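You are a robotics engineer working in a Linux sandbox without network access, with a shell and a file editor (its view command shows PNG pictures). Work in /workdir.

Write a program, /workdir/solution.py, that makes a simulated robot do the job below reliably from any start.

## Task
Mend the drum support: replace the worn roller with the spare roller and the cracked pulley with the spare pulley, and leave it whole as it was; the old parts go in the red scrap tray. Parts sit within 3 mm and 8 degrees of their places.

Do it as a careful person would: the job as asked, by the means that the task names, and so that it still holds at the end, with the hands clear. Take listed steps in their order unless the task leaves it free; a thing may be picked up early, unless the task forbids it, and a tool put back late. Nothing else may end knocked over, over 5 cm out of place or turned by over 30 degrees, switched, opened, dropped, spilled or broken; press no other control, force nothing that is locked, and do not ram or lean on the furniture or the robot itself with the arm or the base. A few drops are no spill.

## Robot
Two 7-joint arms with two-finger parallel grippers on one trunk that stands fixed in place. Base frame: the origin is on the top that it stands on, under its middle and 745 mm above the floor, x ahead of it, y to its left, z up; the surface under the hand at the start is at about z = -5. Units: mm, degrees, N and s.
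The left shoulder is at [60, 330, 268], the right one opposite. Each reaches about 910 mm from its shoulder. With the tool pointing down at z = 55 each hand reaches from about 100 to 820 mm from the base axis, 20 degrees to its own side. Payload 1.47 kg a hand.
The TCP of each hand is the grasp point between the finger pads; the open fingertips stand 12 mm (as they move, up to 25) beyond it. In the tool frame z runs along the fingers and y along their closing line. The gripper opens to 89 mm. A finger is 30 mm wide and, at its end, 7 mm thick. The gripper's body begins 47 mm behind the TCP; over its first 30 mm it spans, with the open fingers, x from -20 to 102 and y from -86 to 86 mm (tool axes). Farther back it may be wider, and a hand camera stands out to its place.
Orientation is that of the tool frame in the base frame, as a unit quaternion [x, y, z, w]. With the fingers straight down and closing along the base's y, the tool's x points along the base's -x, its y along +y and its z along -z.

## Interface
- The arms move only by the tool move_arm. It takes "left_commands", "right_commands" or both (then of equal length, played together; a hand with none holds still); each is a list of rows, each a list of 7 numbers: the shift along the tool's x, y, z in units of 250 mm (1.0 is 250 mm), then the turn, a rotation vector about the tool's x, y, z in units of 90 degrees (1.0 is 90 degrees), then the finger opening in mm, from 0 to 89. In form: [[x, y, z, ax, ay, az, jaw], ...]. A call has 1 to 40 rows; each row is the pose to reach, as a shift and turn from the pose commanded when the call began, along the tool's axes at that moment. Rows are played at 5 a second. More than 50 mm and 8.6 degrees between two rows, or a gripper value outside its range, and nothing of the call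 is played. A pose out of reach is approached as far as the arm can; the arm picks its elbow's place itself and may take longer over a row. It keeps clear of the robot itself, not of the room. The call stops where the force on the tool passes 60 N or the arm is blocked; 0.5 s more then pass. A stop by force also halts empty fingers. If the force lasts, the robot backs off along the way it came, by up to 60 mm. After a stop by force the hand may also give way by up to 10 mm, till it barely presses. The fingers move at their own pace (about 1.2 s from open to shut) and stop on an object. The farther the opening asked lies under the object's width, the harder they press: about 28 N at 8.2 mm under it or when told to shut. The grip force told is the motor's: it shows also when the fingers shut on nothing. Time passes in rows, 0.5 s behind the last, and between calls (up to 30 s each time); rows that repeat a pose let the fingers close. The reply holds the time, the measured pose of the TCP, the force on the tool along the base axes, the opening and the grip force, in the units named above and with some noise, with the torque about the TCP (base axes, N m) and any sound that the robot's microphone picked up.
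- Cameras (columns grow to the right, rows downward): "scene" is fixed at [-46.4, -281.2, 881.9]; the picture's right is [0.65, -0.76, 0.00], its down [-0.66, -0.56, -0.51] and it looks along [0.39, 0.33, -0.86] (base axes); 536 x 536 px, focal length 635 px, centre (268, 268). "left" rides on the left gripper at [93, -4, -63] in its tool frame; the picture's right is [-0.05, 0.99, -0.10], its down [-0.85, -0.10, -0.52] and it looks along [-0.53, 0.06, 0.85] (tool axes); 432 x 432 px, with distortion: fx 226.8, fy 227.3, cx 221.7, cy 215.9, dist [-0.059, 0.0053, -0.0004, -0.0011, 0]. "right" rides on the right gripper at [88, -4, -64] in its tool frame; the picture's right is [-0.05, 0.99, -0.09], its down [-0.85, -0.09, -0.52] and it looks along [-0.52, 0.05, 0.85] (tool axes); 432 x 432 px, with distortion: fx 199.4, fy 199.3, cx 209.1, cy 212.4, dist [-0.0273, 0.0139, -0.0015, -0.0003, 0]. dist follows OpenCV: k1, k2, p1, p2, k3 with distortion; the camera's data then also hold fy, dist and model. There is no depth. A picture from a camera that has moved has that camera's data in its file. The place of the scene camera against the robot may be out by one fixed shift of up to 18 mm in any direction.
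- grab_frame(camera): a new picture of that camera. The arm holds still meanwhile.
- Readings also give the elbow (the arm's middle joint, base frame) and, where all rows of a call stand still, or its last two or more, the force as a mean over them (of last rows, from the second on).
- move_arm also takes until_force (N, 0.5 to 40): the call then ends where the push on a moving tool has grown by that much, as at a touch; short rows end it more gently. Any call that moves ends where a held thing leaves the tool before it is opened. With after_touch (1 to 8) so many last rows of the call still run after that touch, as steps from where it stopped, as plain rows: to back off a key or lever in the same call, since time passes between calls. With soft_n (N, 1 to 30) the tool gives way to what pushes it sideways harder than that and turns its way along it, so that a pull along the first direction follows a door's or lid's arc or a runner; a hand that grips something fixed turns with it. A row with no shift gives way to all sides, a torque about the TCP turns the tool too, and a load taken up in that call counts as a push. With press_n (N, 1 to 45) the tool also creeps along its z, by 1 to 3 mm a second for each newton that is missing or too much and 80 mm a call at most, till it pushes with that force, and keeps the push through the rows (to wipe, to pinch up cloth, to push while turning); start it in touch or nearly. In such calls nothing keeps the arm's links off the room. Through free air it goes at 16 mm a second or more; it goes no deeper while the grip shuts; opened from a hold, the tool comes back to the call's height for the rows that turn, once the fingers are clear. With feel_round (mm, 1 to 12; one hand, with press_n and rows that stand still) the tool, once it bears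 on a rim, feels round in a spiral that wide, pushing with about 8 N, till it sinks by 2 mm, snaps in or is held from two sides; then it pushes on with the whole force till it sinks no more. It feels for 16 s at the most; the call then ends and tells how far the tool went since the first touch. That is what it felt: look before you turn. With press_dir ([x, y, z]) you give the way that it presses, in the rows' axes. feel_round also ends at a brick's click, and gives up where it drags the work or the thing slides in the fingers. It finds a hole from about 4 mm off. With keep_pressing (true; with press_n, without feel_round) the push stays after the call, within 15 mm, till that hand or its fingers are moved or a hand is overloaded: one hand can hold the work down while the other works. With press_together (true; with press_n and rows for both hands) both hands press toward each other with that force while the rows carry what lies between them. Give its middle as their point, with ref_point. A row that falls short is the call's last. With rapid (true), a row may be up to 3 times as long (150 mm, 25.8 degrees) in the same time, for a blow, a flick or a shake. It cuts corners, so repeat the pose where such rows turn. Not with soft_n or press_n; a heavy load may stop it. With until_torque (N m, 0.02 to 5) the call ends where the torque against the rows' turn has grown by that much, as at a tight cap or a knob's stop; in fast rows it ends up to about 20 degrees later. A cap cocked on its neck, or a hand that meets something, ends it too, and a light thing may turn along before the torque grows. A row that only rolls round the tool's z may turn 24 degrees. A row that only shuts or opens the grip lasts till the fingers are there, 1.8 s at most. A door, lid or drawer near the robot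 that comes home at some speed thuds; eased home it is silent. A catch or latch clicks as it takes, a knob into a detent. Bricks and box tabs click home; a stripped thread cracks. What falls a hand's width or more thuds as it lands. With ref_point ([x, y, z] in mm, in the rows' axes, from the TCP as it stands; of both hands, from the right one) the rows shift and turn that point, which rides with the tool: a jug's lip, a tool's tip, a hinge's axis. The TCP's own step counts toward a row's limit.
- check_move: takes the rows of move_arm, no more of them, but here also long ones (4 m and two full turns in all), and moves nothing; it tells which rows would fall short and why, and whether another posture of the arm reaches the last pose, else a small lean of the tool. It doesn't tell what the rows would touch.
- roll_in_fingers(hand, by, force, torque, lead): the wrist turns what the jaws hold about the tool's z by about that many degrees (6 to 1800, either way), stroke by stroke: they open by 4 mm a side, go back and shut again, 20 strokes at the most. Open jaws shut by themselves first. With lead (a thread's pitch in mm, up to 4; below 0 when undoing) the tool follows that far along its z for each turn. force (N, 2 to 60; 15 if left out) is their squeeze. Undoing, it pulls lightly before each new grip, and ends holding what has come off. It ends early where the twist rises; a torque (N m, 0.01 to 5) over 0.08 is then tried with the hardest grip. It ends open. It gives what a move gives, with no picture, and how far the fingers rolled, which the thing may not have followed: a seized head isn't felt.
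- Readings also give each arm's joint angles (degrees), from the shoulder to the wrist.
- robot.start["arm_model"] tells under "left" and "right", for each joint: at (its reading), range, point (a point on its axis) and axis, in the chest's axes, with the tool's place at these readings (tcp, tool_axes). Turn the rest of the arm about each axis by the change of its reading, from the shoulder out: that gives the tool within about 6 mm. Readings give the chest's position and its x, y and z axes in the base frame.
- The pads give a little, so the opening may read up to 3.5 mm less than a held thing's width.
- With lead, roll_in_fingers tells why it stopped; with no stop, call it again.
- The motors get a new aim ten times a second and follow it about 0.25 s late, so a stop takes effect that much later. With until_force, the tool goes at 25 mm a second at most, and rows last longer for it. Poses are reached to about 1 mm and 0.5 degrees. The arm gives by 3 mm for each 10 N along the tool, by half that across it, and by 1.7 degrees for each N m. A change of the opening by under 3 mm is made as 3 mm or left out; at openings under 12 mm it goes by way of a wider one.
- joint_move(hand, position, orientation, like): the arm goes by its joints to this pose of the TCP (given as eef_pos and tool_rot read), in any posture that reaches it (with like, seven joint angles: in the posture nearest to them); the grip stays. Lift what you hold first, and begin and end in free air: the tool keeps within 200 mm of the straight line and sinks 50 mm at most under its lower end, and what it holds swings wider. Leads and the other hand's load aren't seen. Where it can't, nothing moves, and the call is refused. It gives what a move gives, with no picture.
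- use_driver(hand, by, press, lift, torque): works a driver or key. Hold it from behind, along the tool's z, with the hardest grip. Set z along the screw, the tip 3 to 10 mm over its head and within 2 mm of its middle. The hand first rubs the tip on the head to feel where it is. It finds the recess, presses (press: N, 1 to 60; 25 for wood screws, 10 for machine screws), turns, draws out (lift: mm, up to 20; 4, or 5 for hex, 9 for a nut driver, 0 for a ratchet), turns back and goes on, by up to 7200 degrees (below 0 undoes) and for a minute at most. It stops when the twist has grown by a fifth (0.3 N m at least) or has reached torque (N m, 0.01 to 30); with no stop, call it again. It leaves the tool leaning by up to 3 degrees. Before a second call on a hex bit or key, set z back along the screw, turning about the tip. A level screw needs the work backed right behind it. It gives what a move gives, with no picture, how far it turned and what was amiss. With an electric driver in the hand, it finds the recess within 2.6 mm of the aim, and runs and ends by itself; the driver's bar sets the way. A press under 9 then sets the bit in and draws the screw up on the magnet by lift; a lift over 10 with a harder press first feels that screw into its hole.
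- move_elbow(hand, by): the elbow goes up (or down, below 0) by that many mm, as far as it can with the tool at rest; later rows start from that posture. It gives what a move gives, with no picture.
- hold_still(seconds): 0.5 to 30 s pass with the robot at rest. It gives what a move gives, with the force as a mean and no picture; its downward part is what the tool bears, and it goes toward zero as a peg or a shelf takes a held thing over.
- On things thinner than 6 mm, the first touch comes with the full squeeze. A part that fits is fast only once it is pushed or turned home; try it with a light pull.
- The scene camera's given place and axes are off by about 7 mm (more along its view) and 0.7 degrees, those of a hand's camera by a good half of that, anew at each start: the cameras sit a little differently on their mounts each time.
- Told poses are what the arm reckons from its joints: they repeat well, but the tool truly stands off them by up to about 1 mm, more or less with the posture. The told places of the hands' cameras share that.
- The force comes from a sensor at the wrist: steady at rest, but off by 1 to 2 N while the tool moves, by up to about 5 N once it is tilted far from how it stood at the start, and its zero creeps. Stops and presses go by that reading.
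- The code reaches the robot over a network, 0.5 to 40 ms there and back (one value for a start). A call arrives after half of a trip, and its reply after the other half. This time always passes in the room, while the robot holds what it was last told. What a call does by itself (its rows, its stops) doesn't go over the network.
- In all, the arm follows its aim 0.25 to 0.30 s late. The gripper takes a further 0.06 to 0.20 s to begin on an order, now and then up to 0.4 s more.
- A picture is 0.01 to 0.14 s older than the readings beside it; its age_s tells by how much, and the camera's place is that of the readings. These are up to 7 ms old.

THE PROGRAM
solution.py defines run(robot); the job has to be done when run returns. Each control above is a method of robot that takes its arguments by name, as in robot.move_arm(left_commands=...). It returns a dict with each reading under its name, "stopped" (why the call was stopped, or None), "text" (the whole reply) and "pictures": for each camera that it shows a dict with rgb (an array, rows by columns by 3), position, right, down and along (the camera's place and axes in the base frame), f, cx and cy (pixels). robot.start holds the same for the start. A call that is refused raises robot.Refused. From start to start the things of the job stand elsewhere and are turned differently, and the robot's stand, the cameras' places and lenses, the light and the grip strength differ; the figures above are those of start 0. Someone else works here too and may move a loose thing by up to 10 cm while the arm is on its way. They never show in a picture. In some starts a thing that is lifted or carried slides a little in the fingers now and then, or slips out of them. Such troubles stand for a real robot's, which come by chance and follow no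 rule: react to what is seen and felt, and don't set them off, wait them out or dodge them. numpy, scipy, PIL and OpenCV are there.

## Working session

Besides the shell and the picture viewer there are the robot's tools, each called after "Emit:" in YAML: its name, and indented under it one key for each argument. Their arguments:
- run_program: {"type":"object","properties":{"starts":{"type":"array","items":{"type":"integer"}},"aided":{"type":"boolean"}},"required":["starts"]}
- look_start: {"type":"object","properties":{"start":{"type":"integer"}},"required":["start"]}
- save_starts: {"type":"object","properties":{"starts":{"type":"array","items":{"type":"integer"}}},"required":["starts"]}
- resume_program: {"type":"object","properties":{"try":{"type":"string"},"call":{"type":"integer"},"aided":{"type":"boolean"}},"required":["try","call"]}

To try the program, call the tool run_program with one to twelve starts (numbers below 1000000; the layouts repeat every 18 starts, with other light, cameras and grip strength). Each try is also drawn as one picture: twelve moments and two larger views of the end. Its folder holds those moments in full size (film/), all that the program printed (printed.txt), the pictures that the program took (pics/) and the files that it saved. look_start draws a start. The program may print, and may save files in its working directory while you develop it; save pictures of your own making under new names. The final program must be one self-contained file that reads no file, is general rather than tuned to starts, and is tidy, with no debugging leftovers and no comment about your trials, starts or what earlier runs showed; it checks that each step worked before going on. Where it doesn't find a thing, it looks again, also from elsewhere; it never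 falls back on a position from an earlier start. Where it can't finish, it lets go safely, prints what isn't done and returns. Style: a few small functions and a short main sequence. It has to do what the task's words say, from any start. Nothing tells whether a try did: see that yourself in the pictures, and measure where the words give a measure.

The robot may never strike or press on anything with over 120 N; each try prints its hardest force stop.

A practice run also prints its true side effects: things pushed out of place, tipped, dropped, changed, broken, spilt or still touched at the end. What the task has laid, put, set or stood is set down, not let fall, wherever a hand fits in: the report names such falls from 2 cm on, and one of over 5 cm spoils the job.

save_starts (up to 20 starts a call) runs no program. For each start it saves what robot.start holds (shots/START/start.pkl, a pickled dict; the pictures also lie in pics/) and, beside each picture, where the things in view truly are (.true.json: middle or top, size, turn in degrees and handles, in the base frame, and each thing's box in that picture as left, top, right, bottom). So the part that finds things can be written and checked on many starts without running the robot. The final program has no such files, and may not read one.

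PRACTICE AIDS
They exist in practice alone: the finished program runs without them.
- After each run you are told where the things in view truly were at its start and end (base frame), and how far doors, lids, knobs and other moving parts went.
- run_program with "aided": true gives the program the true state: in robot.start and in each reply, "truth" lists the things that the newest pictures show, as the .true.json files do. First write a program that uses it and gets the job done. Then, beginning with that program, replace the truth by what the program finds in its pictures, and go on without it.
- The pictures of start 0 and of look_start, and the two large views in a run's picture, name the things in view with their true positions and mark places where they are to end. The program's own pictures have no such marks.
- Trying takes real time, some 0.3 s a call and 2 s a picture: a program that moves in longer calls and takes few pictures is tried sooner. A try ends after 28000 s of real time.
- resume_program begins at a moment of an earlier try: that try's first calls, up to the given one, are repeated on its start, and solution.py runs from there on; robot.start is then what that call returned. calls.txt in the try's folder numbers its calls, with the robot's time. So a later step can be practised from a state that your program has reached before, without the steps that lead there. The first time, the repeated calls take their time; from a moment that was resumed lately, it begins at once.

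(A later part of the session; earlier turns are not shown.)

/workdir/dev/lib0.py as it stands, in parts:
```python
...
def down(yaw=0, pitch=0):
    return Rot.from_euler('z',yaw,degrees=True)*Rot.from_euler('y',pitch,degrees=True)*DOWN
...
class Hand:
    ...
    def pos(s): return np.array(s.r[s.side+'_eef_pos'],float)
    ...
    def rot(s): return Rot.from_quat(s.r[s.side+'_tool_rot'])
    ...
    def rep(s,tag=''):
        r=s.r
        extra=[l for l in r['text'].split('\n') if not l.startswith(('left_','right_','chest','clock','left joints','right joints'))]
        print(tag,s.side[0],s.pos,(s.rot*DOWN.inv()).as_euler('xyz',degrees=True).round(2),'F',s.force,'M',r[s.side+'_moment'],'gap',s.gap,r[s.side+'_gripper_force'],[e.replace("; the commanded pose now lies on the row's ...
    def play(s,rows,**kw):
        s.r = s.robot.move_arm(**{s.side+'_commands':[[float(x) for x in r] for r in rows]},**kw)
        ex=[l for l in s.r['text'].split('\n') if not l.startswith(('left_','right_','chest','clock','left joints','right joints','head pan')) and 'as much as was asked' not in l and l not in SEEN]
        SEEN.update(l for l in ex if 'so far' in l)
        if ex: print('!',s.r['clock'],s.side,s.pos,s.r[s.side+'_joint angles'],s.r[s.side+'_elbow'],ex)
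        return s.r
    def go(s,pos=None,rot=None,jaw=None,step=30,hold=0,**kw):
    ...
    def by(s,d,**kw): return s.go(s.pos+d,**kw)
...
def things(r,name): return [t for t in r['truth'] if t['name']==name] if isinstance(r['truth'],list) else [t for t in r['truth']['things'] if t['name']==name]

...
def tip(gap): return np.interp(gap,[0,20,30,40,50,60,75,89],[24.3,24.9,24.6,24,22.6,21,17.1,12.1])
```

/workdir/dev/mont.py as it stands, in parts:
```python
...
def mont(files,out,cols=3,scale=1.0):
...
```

```bash
cd /workdir; head -26 runs/010_start7/printed.txt | cut -c1-330
```

```text
jm l [400.2 349.8 230.2] [5.2, -25.5, -7.7, 140.9, -3.6, 64.5, -110.1] [-18.1, 344.0, 555.0] 2.1
jm r [ 379.6 -270.7  229.9] [23.1, -29.1, -11.1, 143.3, -5.8, 65.5, -94.2] [-26.0, -378.0, 548.9] 3.7
go l [344.2 167.3 128.8] [27.5, -19.0, 2.4, 153.8, 0.7, 45.3, -130.6] [18.1, 349.0, 562.1] 6.0
go l [345.6 166.8 111.2] [27.5, -16.1, 2.4, 154.8, 0.7, 41.4, -130.5] [30.9, 342.1, 564.0] 6.7
go l [259.9 200.8 118.6] [27.4, -41.3, 6.2, 170.6, 5.7, 50.2, -111.5] [-79.0, 395.9, 522.9] 8.0
go l [414.  333.8 120.3] [5.3, -12.4, -6.0, 149.5, -1.9, 42.9, -111.3] [48.0, 336.8, 564.8] 10.1
go l [324.8  75.1 119.4] [30.6, -9.7, 13.4, 146.7, 3.3, 43.1, -118.6] [54.0, 319.0, 564.8] 12.7
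go l [240.3 101.  119.4] [35.7, -27.0, 17.3, 160.9, 10.7, 45.6, -106.4] [-21.1, 369.1, 552.1] 13.8
go l [413.1 334.1 119.7] [-13.0, -12.9, 12.4, 149.8, 4.3, 42.7, -25.9] [47.9, 316.0, 565.1] 17.7
go l [344.8 166.6 130.5] [20.6, -19.1, 9.4, 153.3, 4.4, 45.9, -133.8] [13.0, 338.8, 562.1] 21.8
go l [399.7 350.5 230.6] [-1.8, -25.5, -1.5, 141.1, -0.6, 64.3, -112.9] [-19.0, 328.9, 554.9] 24.1
go r [345.  167.8 128.8] [48.0, 26.2, 14.2, 99.6, -7.6, 55.3, -75.0] [167.0, -190.8, 508.9] 27.8
! 32.0 right [ 250.9 -199.3  119.3] [29.3, -43.0, 6.1, 171.3, 5.3, 51.8, -62.6] [-84.1, -404.1, 518.0] ['the right forearm leant on something, up to 49 N', 'stops so far: 1', 'stopped in row 14 (right hand): the arm was blocked (forearm on something outside); the commanded pose is now the measured one']
go r [ 250.9 -199.3  119.3] [29.3, -43.0, 6.1, 171.3, 5.3, 51.8, -62.6] [-84.1, -404.1, 518.0] 32.0
go r [326.2  76.4 120.1] [41.0, 11.6, 16.2, 122.0, -4.4, 47.2, -80.0] [132.1, -248.1, 545.0] 34.6
go r [ 246.  -223.3  117.8] [20.1, -50.1, 11.9, 174.5, 11.4, 55.0, 11.4] [-124.2, -385.8, 495.0] 38.5
go r [326.   76.4 118.4] [40.6, 12.0, 16.8, 121.9, -4.7, 47.3, -79.7] [134.2, -247.1, 543.9] 42.4
go r [ 301.3 -380.5  120.1] [2.4, -39.4, -16.4, 168.5, -13.2, 50.4, -92.3] [-86.1, -351.1, 526.0] 46.1
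go r [ 380.9 -268.8  230.2] [19.4, -28.5, -7.4, 143.1, -4.3, 65.3, -95.1] [-26.0, -368.2, 549.8] 47.9
chk (191, -266, 30) -30 {'right hand would fall short': 'row 1 (row 1: joint 2, 4 at its end (1 is at the shoulder); short by 35.0 mm and 5.0 degrees; another posture of the arm reaches the last pose)'}
chk (191, -266, 30) -90 {'right hand would fall short': 'row 1 (row 1: joint 2, 4 at its end (1 is at the shoulder); short by 35.0 mm and 2.0 degrees; no clear posture reaches the last pose from here; it does with the tool turned by [0.0, 15.0, 0.0] degrees about the base axes)'}
chk (191, -266, 30) -150 {'right hand would fall short': 'row 1 (row 1: joint 2, 4 at its end (1 is at the shoulder); short by 35.0 mm and 10.0 degrees; another posture of the arm reaches the last pose)'}
chk (191, -266, 30) -200 {'right hand would fall short': 'row 1 (row 1: joint 2, 4 at its end (1 is at the shoulder); short by 35.0 mm and 16.0 degrees; another posture of the arm reaches the last pose)'}
chk (247, -223, 30) -30 {'every row is in reach': ''}
chk (247, -223, 30) -90 {'every row is in reach': ''}
jm r [ 380.1 -270.   229.7] [-12.4, -30.5, 20.3, 143.1, 10.8, 66.2, -109.0] [-39.9, -289.1, 546.1] 49.2
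```

```bash
cd /workdir
cat > dev/data.py <<'EOF'
import pickle,glob,numpy as np
from PIL import Image
def load(run):
    L=pickle.load(open(f'{run}/log.pkl','rb'))
    F=sorted([f for f in glob.glob(f'{run}/pics/*.png') if '/000_' not in f],key=lambda f:int(f.split('/')[-1].split('_')[0]))
    F=F[len(F)-len(L):] if len(F)>len(L) else F
    for e,f in zip(L,F): e['file']=f
    return L
def rgb(e): return np.array(Image.open(e['file']).convert('RGB'))
EOF
python3 - <<'EOF'
import sys;sys.path.insert(0,'dev')
from data import *;from mont import mont
ims=[]
for run in ['runs/008_start3']:
    L=load(run)
    H=[e for e in L if e['tag'].startswith('held')][5:]
    for e in H[1::2][:4]: ims.append(rgb(e)[215:375,130:300])
for f in ['sr_3','sp_3','col_3','cap_3']:
    p=list(pickle.load(open(f'runs/004_start0/{f}.pkl','rb'))['pictures'].values())[0]
    ims.append(p['rgb'][215:375,140:310])
mont(ims,'tmp/a.png',4,2.6)
a=pickle.load(open('runs/002_start0/a0.pkl','rb'))['pictures']['right']['rgb'];print((a==np.array(Image.open('runs/002_start0/pics/002_right.png').convert('RGB'))).all())
EOF
```

```text
True
```

View /workdir/tmp/a.png

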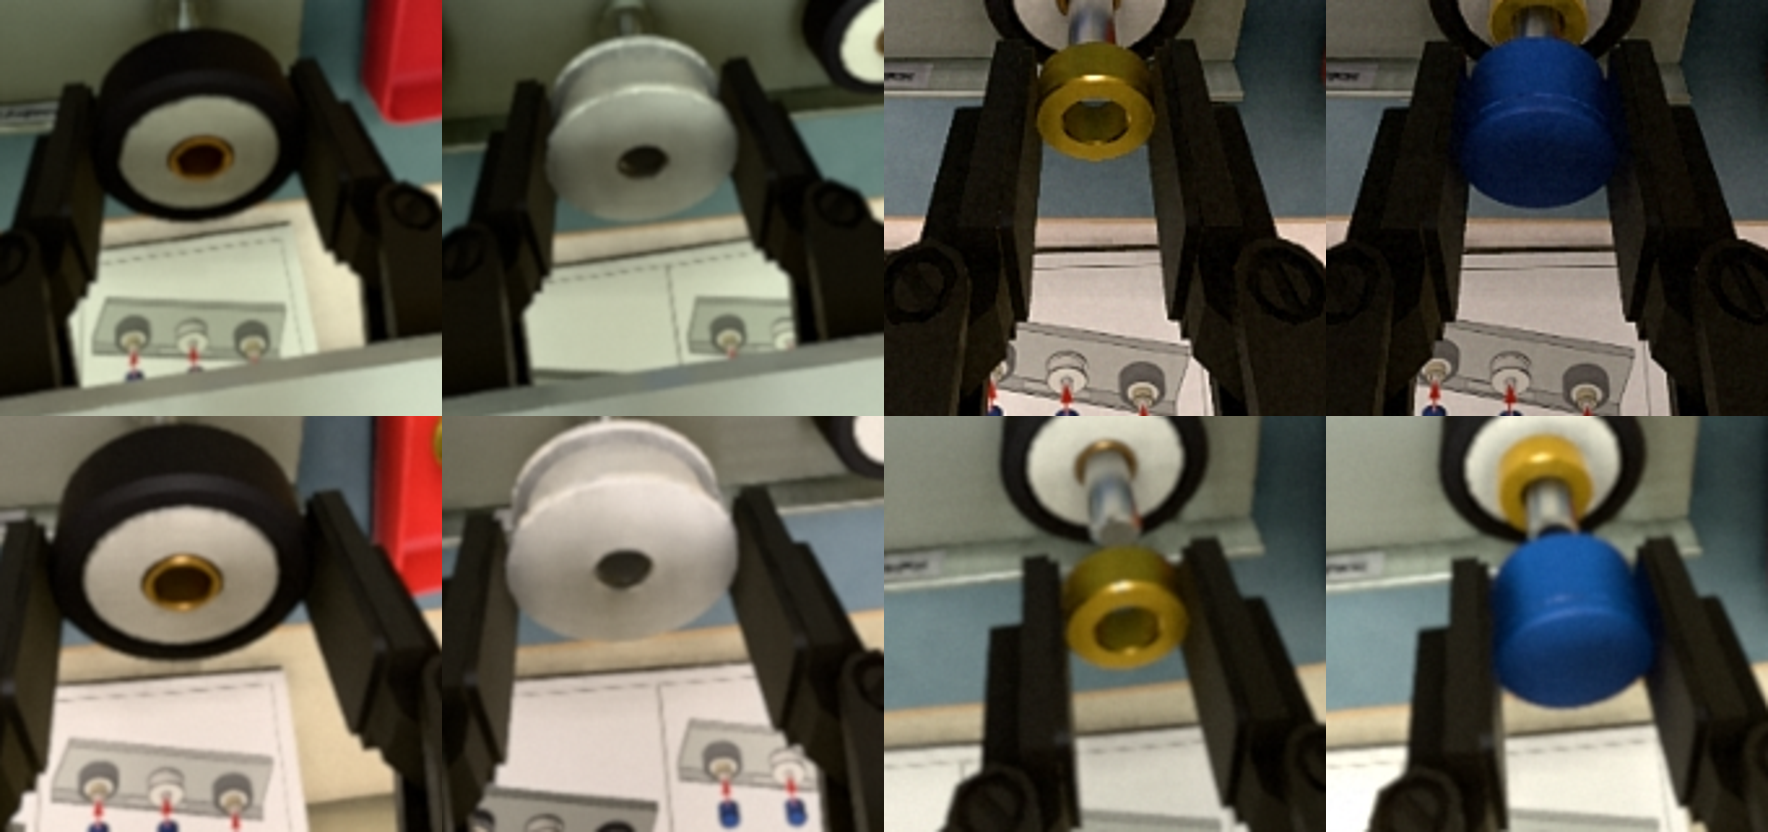

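```bash
cd /workdir; cat dev/lib0.py > dev/aided.py; cat >> dev/aided.py <<'EOF'
class Lost(Exception): pass
def run(robot):
    L,R=Hand(robot,'left'),Hand(robot,'right');L.sg=1;R.sg=-1
    LOG=[]
    try: job(robot,L,R,LOG)
    except SystemError: print('ABORT')
    finally: pickle.dump(LOG,open('log.pkl','wb'))
def job(robot,L,R,LOG):
    g=lambda n:things(robot.start,n)[0]
    C=lambda n:np.array(g(n)['centre'])
    w,p=C('worn roller'),C('cracked pulley')
    s=g('roller kit board')['size'][0]/858.6
    zb=w[2]-32.5*s
    u=(w-p)/np.linalg.norm(w-p);f=np.array([-u[1],u[0],0]);Y=np.degrees(np.arctan2(-f[1],-f[0]))
    D={'retaining cap':(30*s,20*s),'thrust collar':(25*s,11*s),'worn roller':(58*s,22*s),'spare roller':(58*s,22*s),'cracked pulley':(52*s,22*s),'spare pulley':(52*s,22*s)}
    def ny(H,pt):
        az=np.degrees(np.arctan2(330-H.sg*pt[1],pt[0]-60))
        return H.sg*max(H.sg*Y+35,65-az)
    def look(H,tag):
        r=H.look();pic={k:v for k,v in r['pictures'][H.side].items() if k!='rgb'}
        LOG.append(dict(tag=tag,side=H.side,pic=pic,truth=r['truth'],pos=H.pos,quat=H.rot.as_quat(),gap=H.gap,s=s,zb=zb));return r
    def view(H,pt,h,yaw,tag,lean=18):
        o=Rot.from_euler('z',yaw,degrees=True).apply([90-h*np.tan(np.radians(lean)),0,h-63])
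        q=pt+o;v=q[:2]-[60,330*H.sg];q[:2]+=v*max(0,240/np.linalg.norm(v)-1)
        H.go(q,down(yaw),hold=1)
        return look(H,tag)
    def near(r,name,pt,ex=()):
        c=[t for t in things(r,name) if all(np.linalg.norm(np.array(t['centre'])-e)>8 for e in ex)]
        if not c: return None
        t=min(c,key=lambda t:np.linalg.norm(np.array(t['centre'])-pt))
        if np.linalg.norm(np.array(t['centre'])-pt)>2.2 or t['tilt']>2: print('OFF',LOG[-1]['tag'],t['centre']-pt,t['tilt'])
        near.tilt=t['tilt']
        return np.array(t['centre'])
    def home(H):
        q=p+u*300*H.sg-f*50;q[2]=240;yaw=ny(H,q)
        if H.pos[2]<200:H.go(q,down(yaw))
        az=np.degrees(np.arctan2(330-H.sg*q[1],q[0]-60))
        H.r=robot.joint_move(hand=H.side,position=q.tolist(),orientation=down(yaw).as_quat().tolist(),like=[az-35,-20,35,130,0,60,-200+az+H.sg*yaw])
        if H.r['stopped']:H.rep('JM')
    home(R);home(L)
    for H in (L,R):
        m=(w+p)/2+[0,0,40];y=ny(H,m)
        view(H,p+[0,0,40],280,y,'survey',22)
        view(H,m,160,y+H.sg*100,'cal',25);view(H,m,160,y+H.sg*50,'cal',25);view(H,m,130,y,'cal',28)
        H.go(p+[0,0,80],down(y),jaw=0,hold=4);H.by([0,0,-40],step=2,until_force=3);LOG[-1]['touch']=H.pos
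        H.by([0,0,60],jaw=89)
        if H is R: q=p+(p-w)*3.2-[0,0,10];view(H,q,300,ny(H,q),'spares',22)
        home(H)
    safe=zb+75*s+24+15
    def take(H,name,pt,ex):
        d,h=D[name];y=ny(H,pt)
        r=view(H,pt,200,y,'find '+name,22);q=near(r,name,pt,ex)
        if q is None: r=view(H,pt,330,y,'find '+name,22);q=near(r,name,pt,ex)
        if q is not None and near.tilt>20:
            for a in (0,50,100): view(H,q,160,y+H.sg*a,'tipped '+name,25)
            raise SystemError
        pt[:]=pt if q is None else q
        if np.linalg.norm(pt[:2]-[60,330*H.sg])<195: raise SystemError
        for yaw in (y,y+H.sg*45,y+H.sg*90,y+H.sg*135):
            z=pt[2]-h/2+1.5+tip(d)
            H.go([pt[0],pt[1],max(safe,z+55)],down(yaw),jaw=d+12,hold=2);r=look(H,'hover '+name);q=near(r,name,pt,ex)
            if q is not None and np.linalg.norm(q-pt)>3: raise Lost
            H.go([pt[0],pt[1],z],down(yaw),step=5,until_force=5)
            if not H.r['stopped']: break
            print('blocked',name,round(yaw),round(H.pos[2]-z));H.by([0,0,50])
        r=look(H,'around '+name);q=near(r,name,pt,ex)
        if q is not None and np.linalg.norm(q-pt)>5: raise Lost
        H.jaw=d-10;H.play([[0,0,0,0,0,0,H.jaw]]*2);r=look(H,'shut '+name);q=near(r,name,pt,ex)
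        H.off=(pt if q is None else q)-H.pos;H.off=H.rot.inv().apply(H.off)
        H.go([*H.pos[:2],safe],step=10,hold=1);held(H,name)
    def held(H,name):
        r=look(H,'held '+name)
        if abs(H.gap-D[name][0])>4: print('LOST',name,H.pos,H.gap);LOG[-1]['tag']='lost '+name;raise Lost
        q=near(r,name,H.pos+H.rot.apply(H.off))
        if q is not None:H.off=H.rot.inv().apply(q-H.pos)
    def rel(H,name):
        H.jaw=D[name][0]+10;H.play([[0,0,0,0,0,0,H.jaw]]*2);H.go([*H.pos[:2],max(safe,H.pos[2]+45)],hold=1);return look(H,'left '+name)
    def put(H,name,xy,z0,yaw=None):
        d,h=D[name];H.go([*xy[:2],safe],down(ny(H,xy) if yaw is None else yaw),hold=1);held(H,name)
        H.go([*xy[:2],z0+tip(d)+38]);H.by([0,0,-50],step=4,until_force=4);r=rel(H,name)
        pt=np.r_[xy[:2],z0+h/2];near(r,name,pt);return pt
    def scrap(H,name,sgn):
        q=C('red scrap tray');r=view(L,q,240,ny(L,q),'tray');t=things(r,'red scrap tray')[0];near(r,'red scrap tray',q)
        a=np.radians(t['yaw']);put(L,name,np.array(t['centre'][:2])+sgn*38*np.array([np.cos(a),np.sin(a)]),zb+3)
    def fit(H,name,seat,top,foot):
        d,h=D[name];o=down(ny(H,seat));H.go([*seat[:2],safe],o,hold=1);held(H,name)
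        for k in range(2):H.go(np.r_[seat[:2],zb+top*s+h/2+5]-H.rot.apply(H.off),o)
        held(H,name)
        zt=zb+foot*s+h/2-H.rot.apply(H.off)[2]
        H.go([*H.pos[:2],zt-3],step=3,until_force=5)
        if H.pos[2]>zt+3:
            print('feel',name,round(H.pos[2]-zt-(top-foot)*s))
            H.play([[0,0,0,0,0,0,H.jaw]]*2,press_n=8,feel_round=5)
        if 'cap' in name:
            for n in (8,16,24,32):
                H.play([[0,0,0,0,0,0,H.jaw]]*8,press_n=n,soft_n=2)
                print('press',n,round(H.pos[2]-zt,1),H.force)
                if 'heard' in H.r['text']:break
        if abs(H.pos[2]-zt)>1.5: print('fitted',name,H.pos[2]-zt)
        near(rel(H,name),name,np.r_[seat[:2],zb+foot*s+h/2])
    Z=lambda q,z:np.r_[q[:2],zb+z*s]
    def move(H,name,pt,ex,fn,*a):
        pt=pt.copy()
        for k in range(4):
            try: take(H,name,pt,ex);return fn(H,name,*a)
            except Lost:
                H.go([*H.pos[:2],safe+20],jaw=70);pt[:2]=H.pos[:2]
        raise SystemError
    gc=Z(2*p-w,65);gl=Z(2*p-w,49.2)
    c1=move(L,'retaining cap',Z(w,65),[gc,Z(p,54)],put,w+f*90-u*35,zb)
    c2=move(L,'thrust collar',Z(w,49.2),[gl],put,w+f*90-u*105,zb)
    move(L,'worn roller',w,[],scrap,1)
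    c3=move(L,'retaining cap',Z(p,54),[gc,c1],put,w+f*90-u*175,zb)
    move(L,'cracked pulley',p,[],scrap,-1)
    home(L)
    move(R,'spare roller',C('spare roller'),[],fit,w,70,21.5)
    move(R,'spare pulley',C('spare pulley'),[],fit,p,59,21.5)
    home(R)
    move(L,'thrust collar',c2,[gl],fit,w,70,43.7)
    move(L,'retaining cap',c1,[gc,c3],fit,w,70,55)
    move(L,'retaining cap',c3,[gc,Z(w,65)],fit,p,59,44)
    L.jaw=89;view(L,p+[0,0,40],280,ny(L,p),'final',22)
    home(L)
EOF
sed -i "s/and 'as much as was asked' not in l/and 'as much as was asked' not in l and l!='heard: pop'/; s/s.r\[s.side+'_joint angles'\],s.r\[s.side+'_elbow'\],ex)/*([s.r[s.side+'_joint angles'],s.r[s.side+'_elbow']] if 'arm' in str(ex) else []),[e[:110].replace('; the commanded pose is now the measured one','') for e in ex])/" dev/aided.py; cp dev/aided.py solution.py; python3 -m py_compile solution.py
```

```text
(no output)
```

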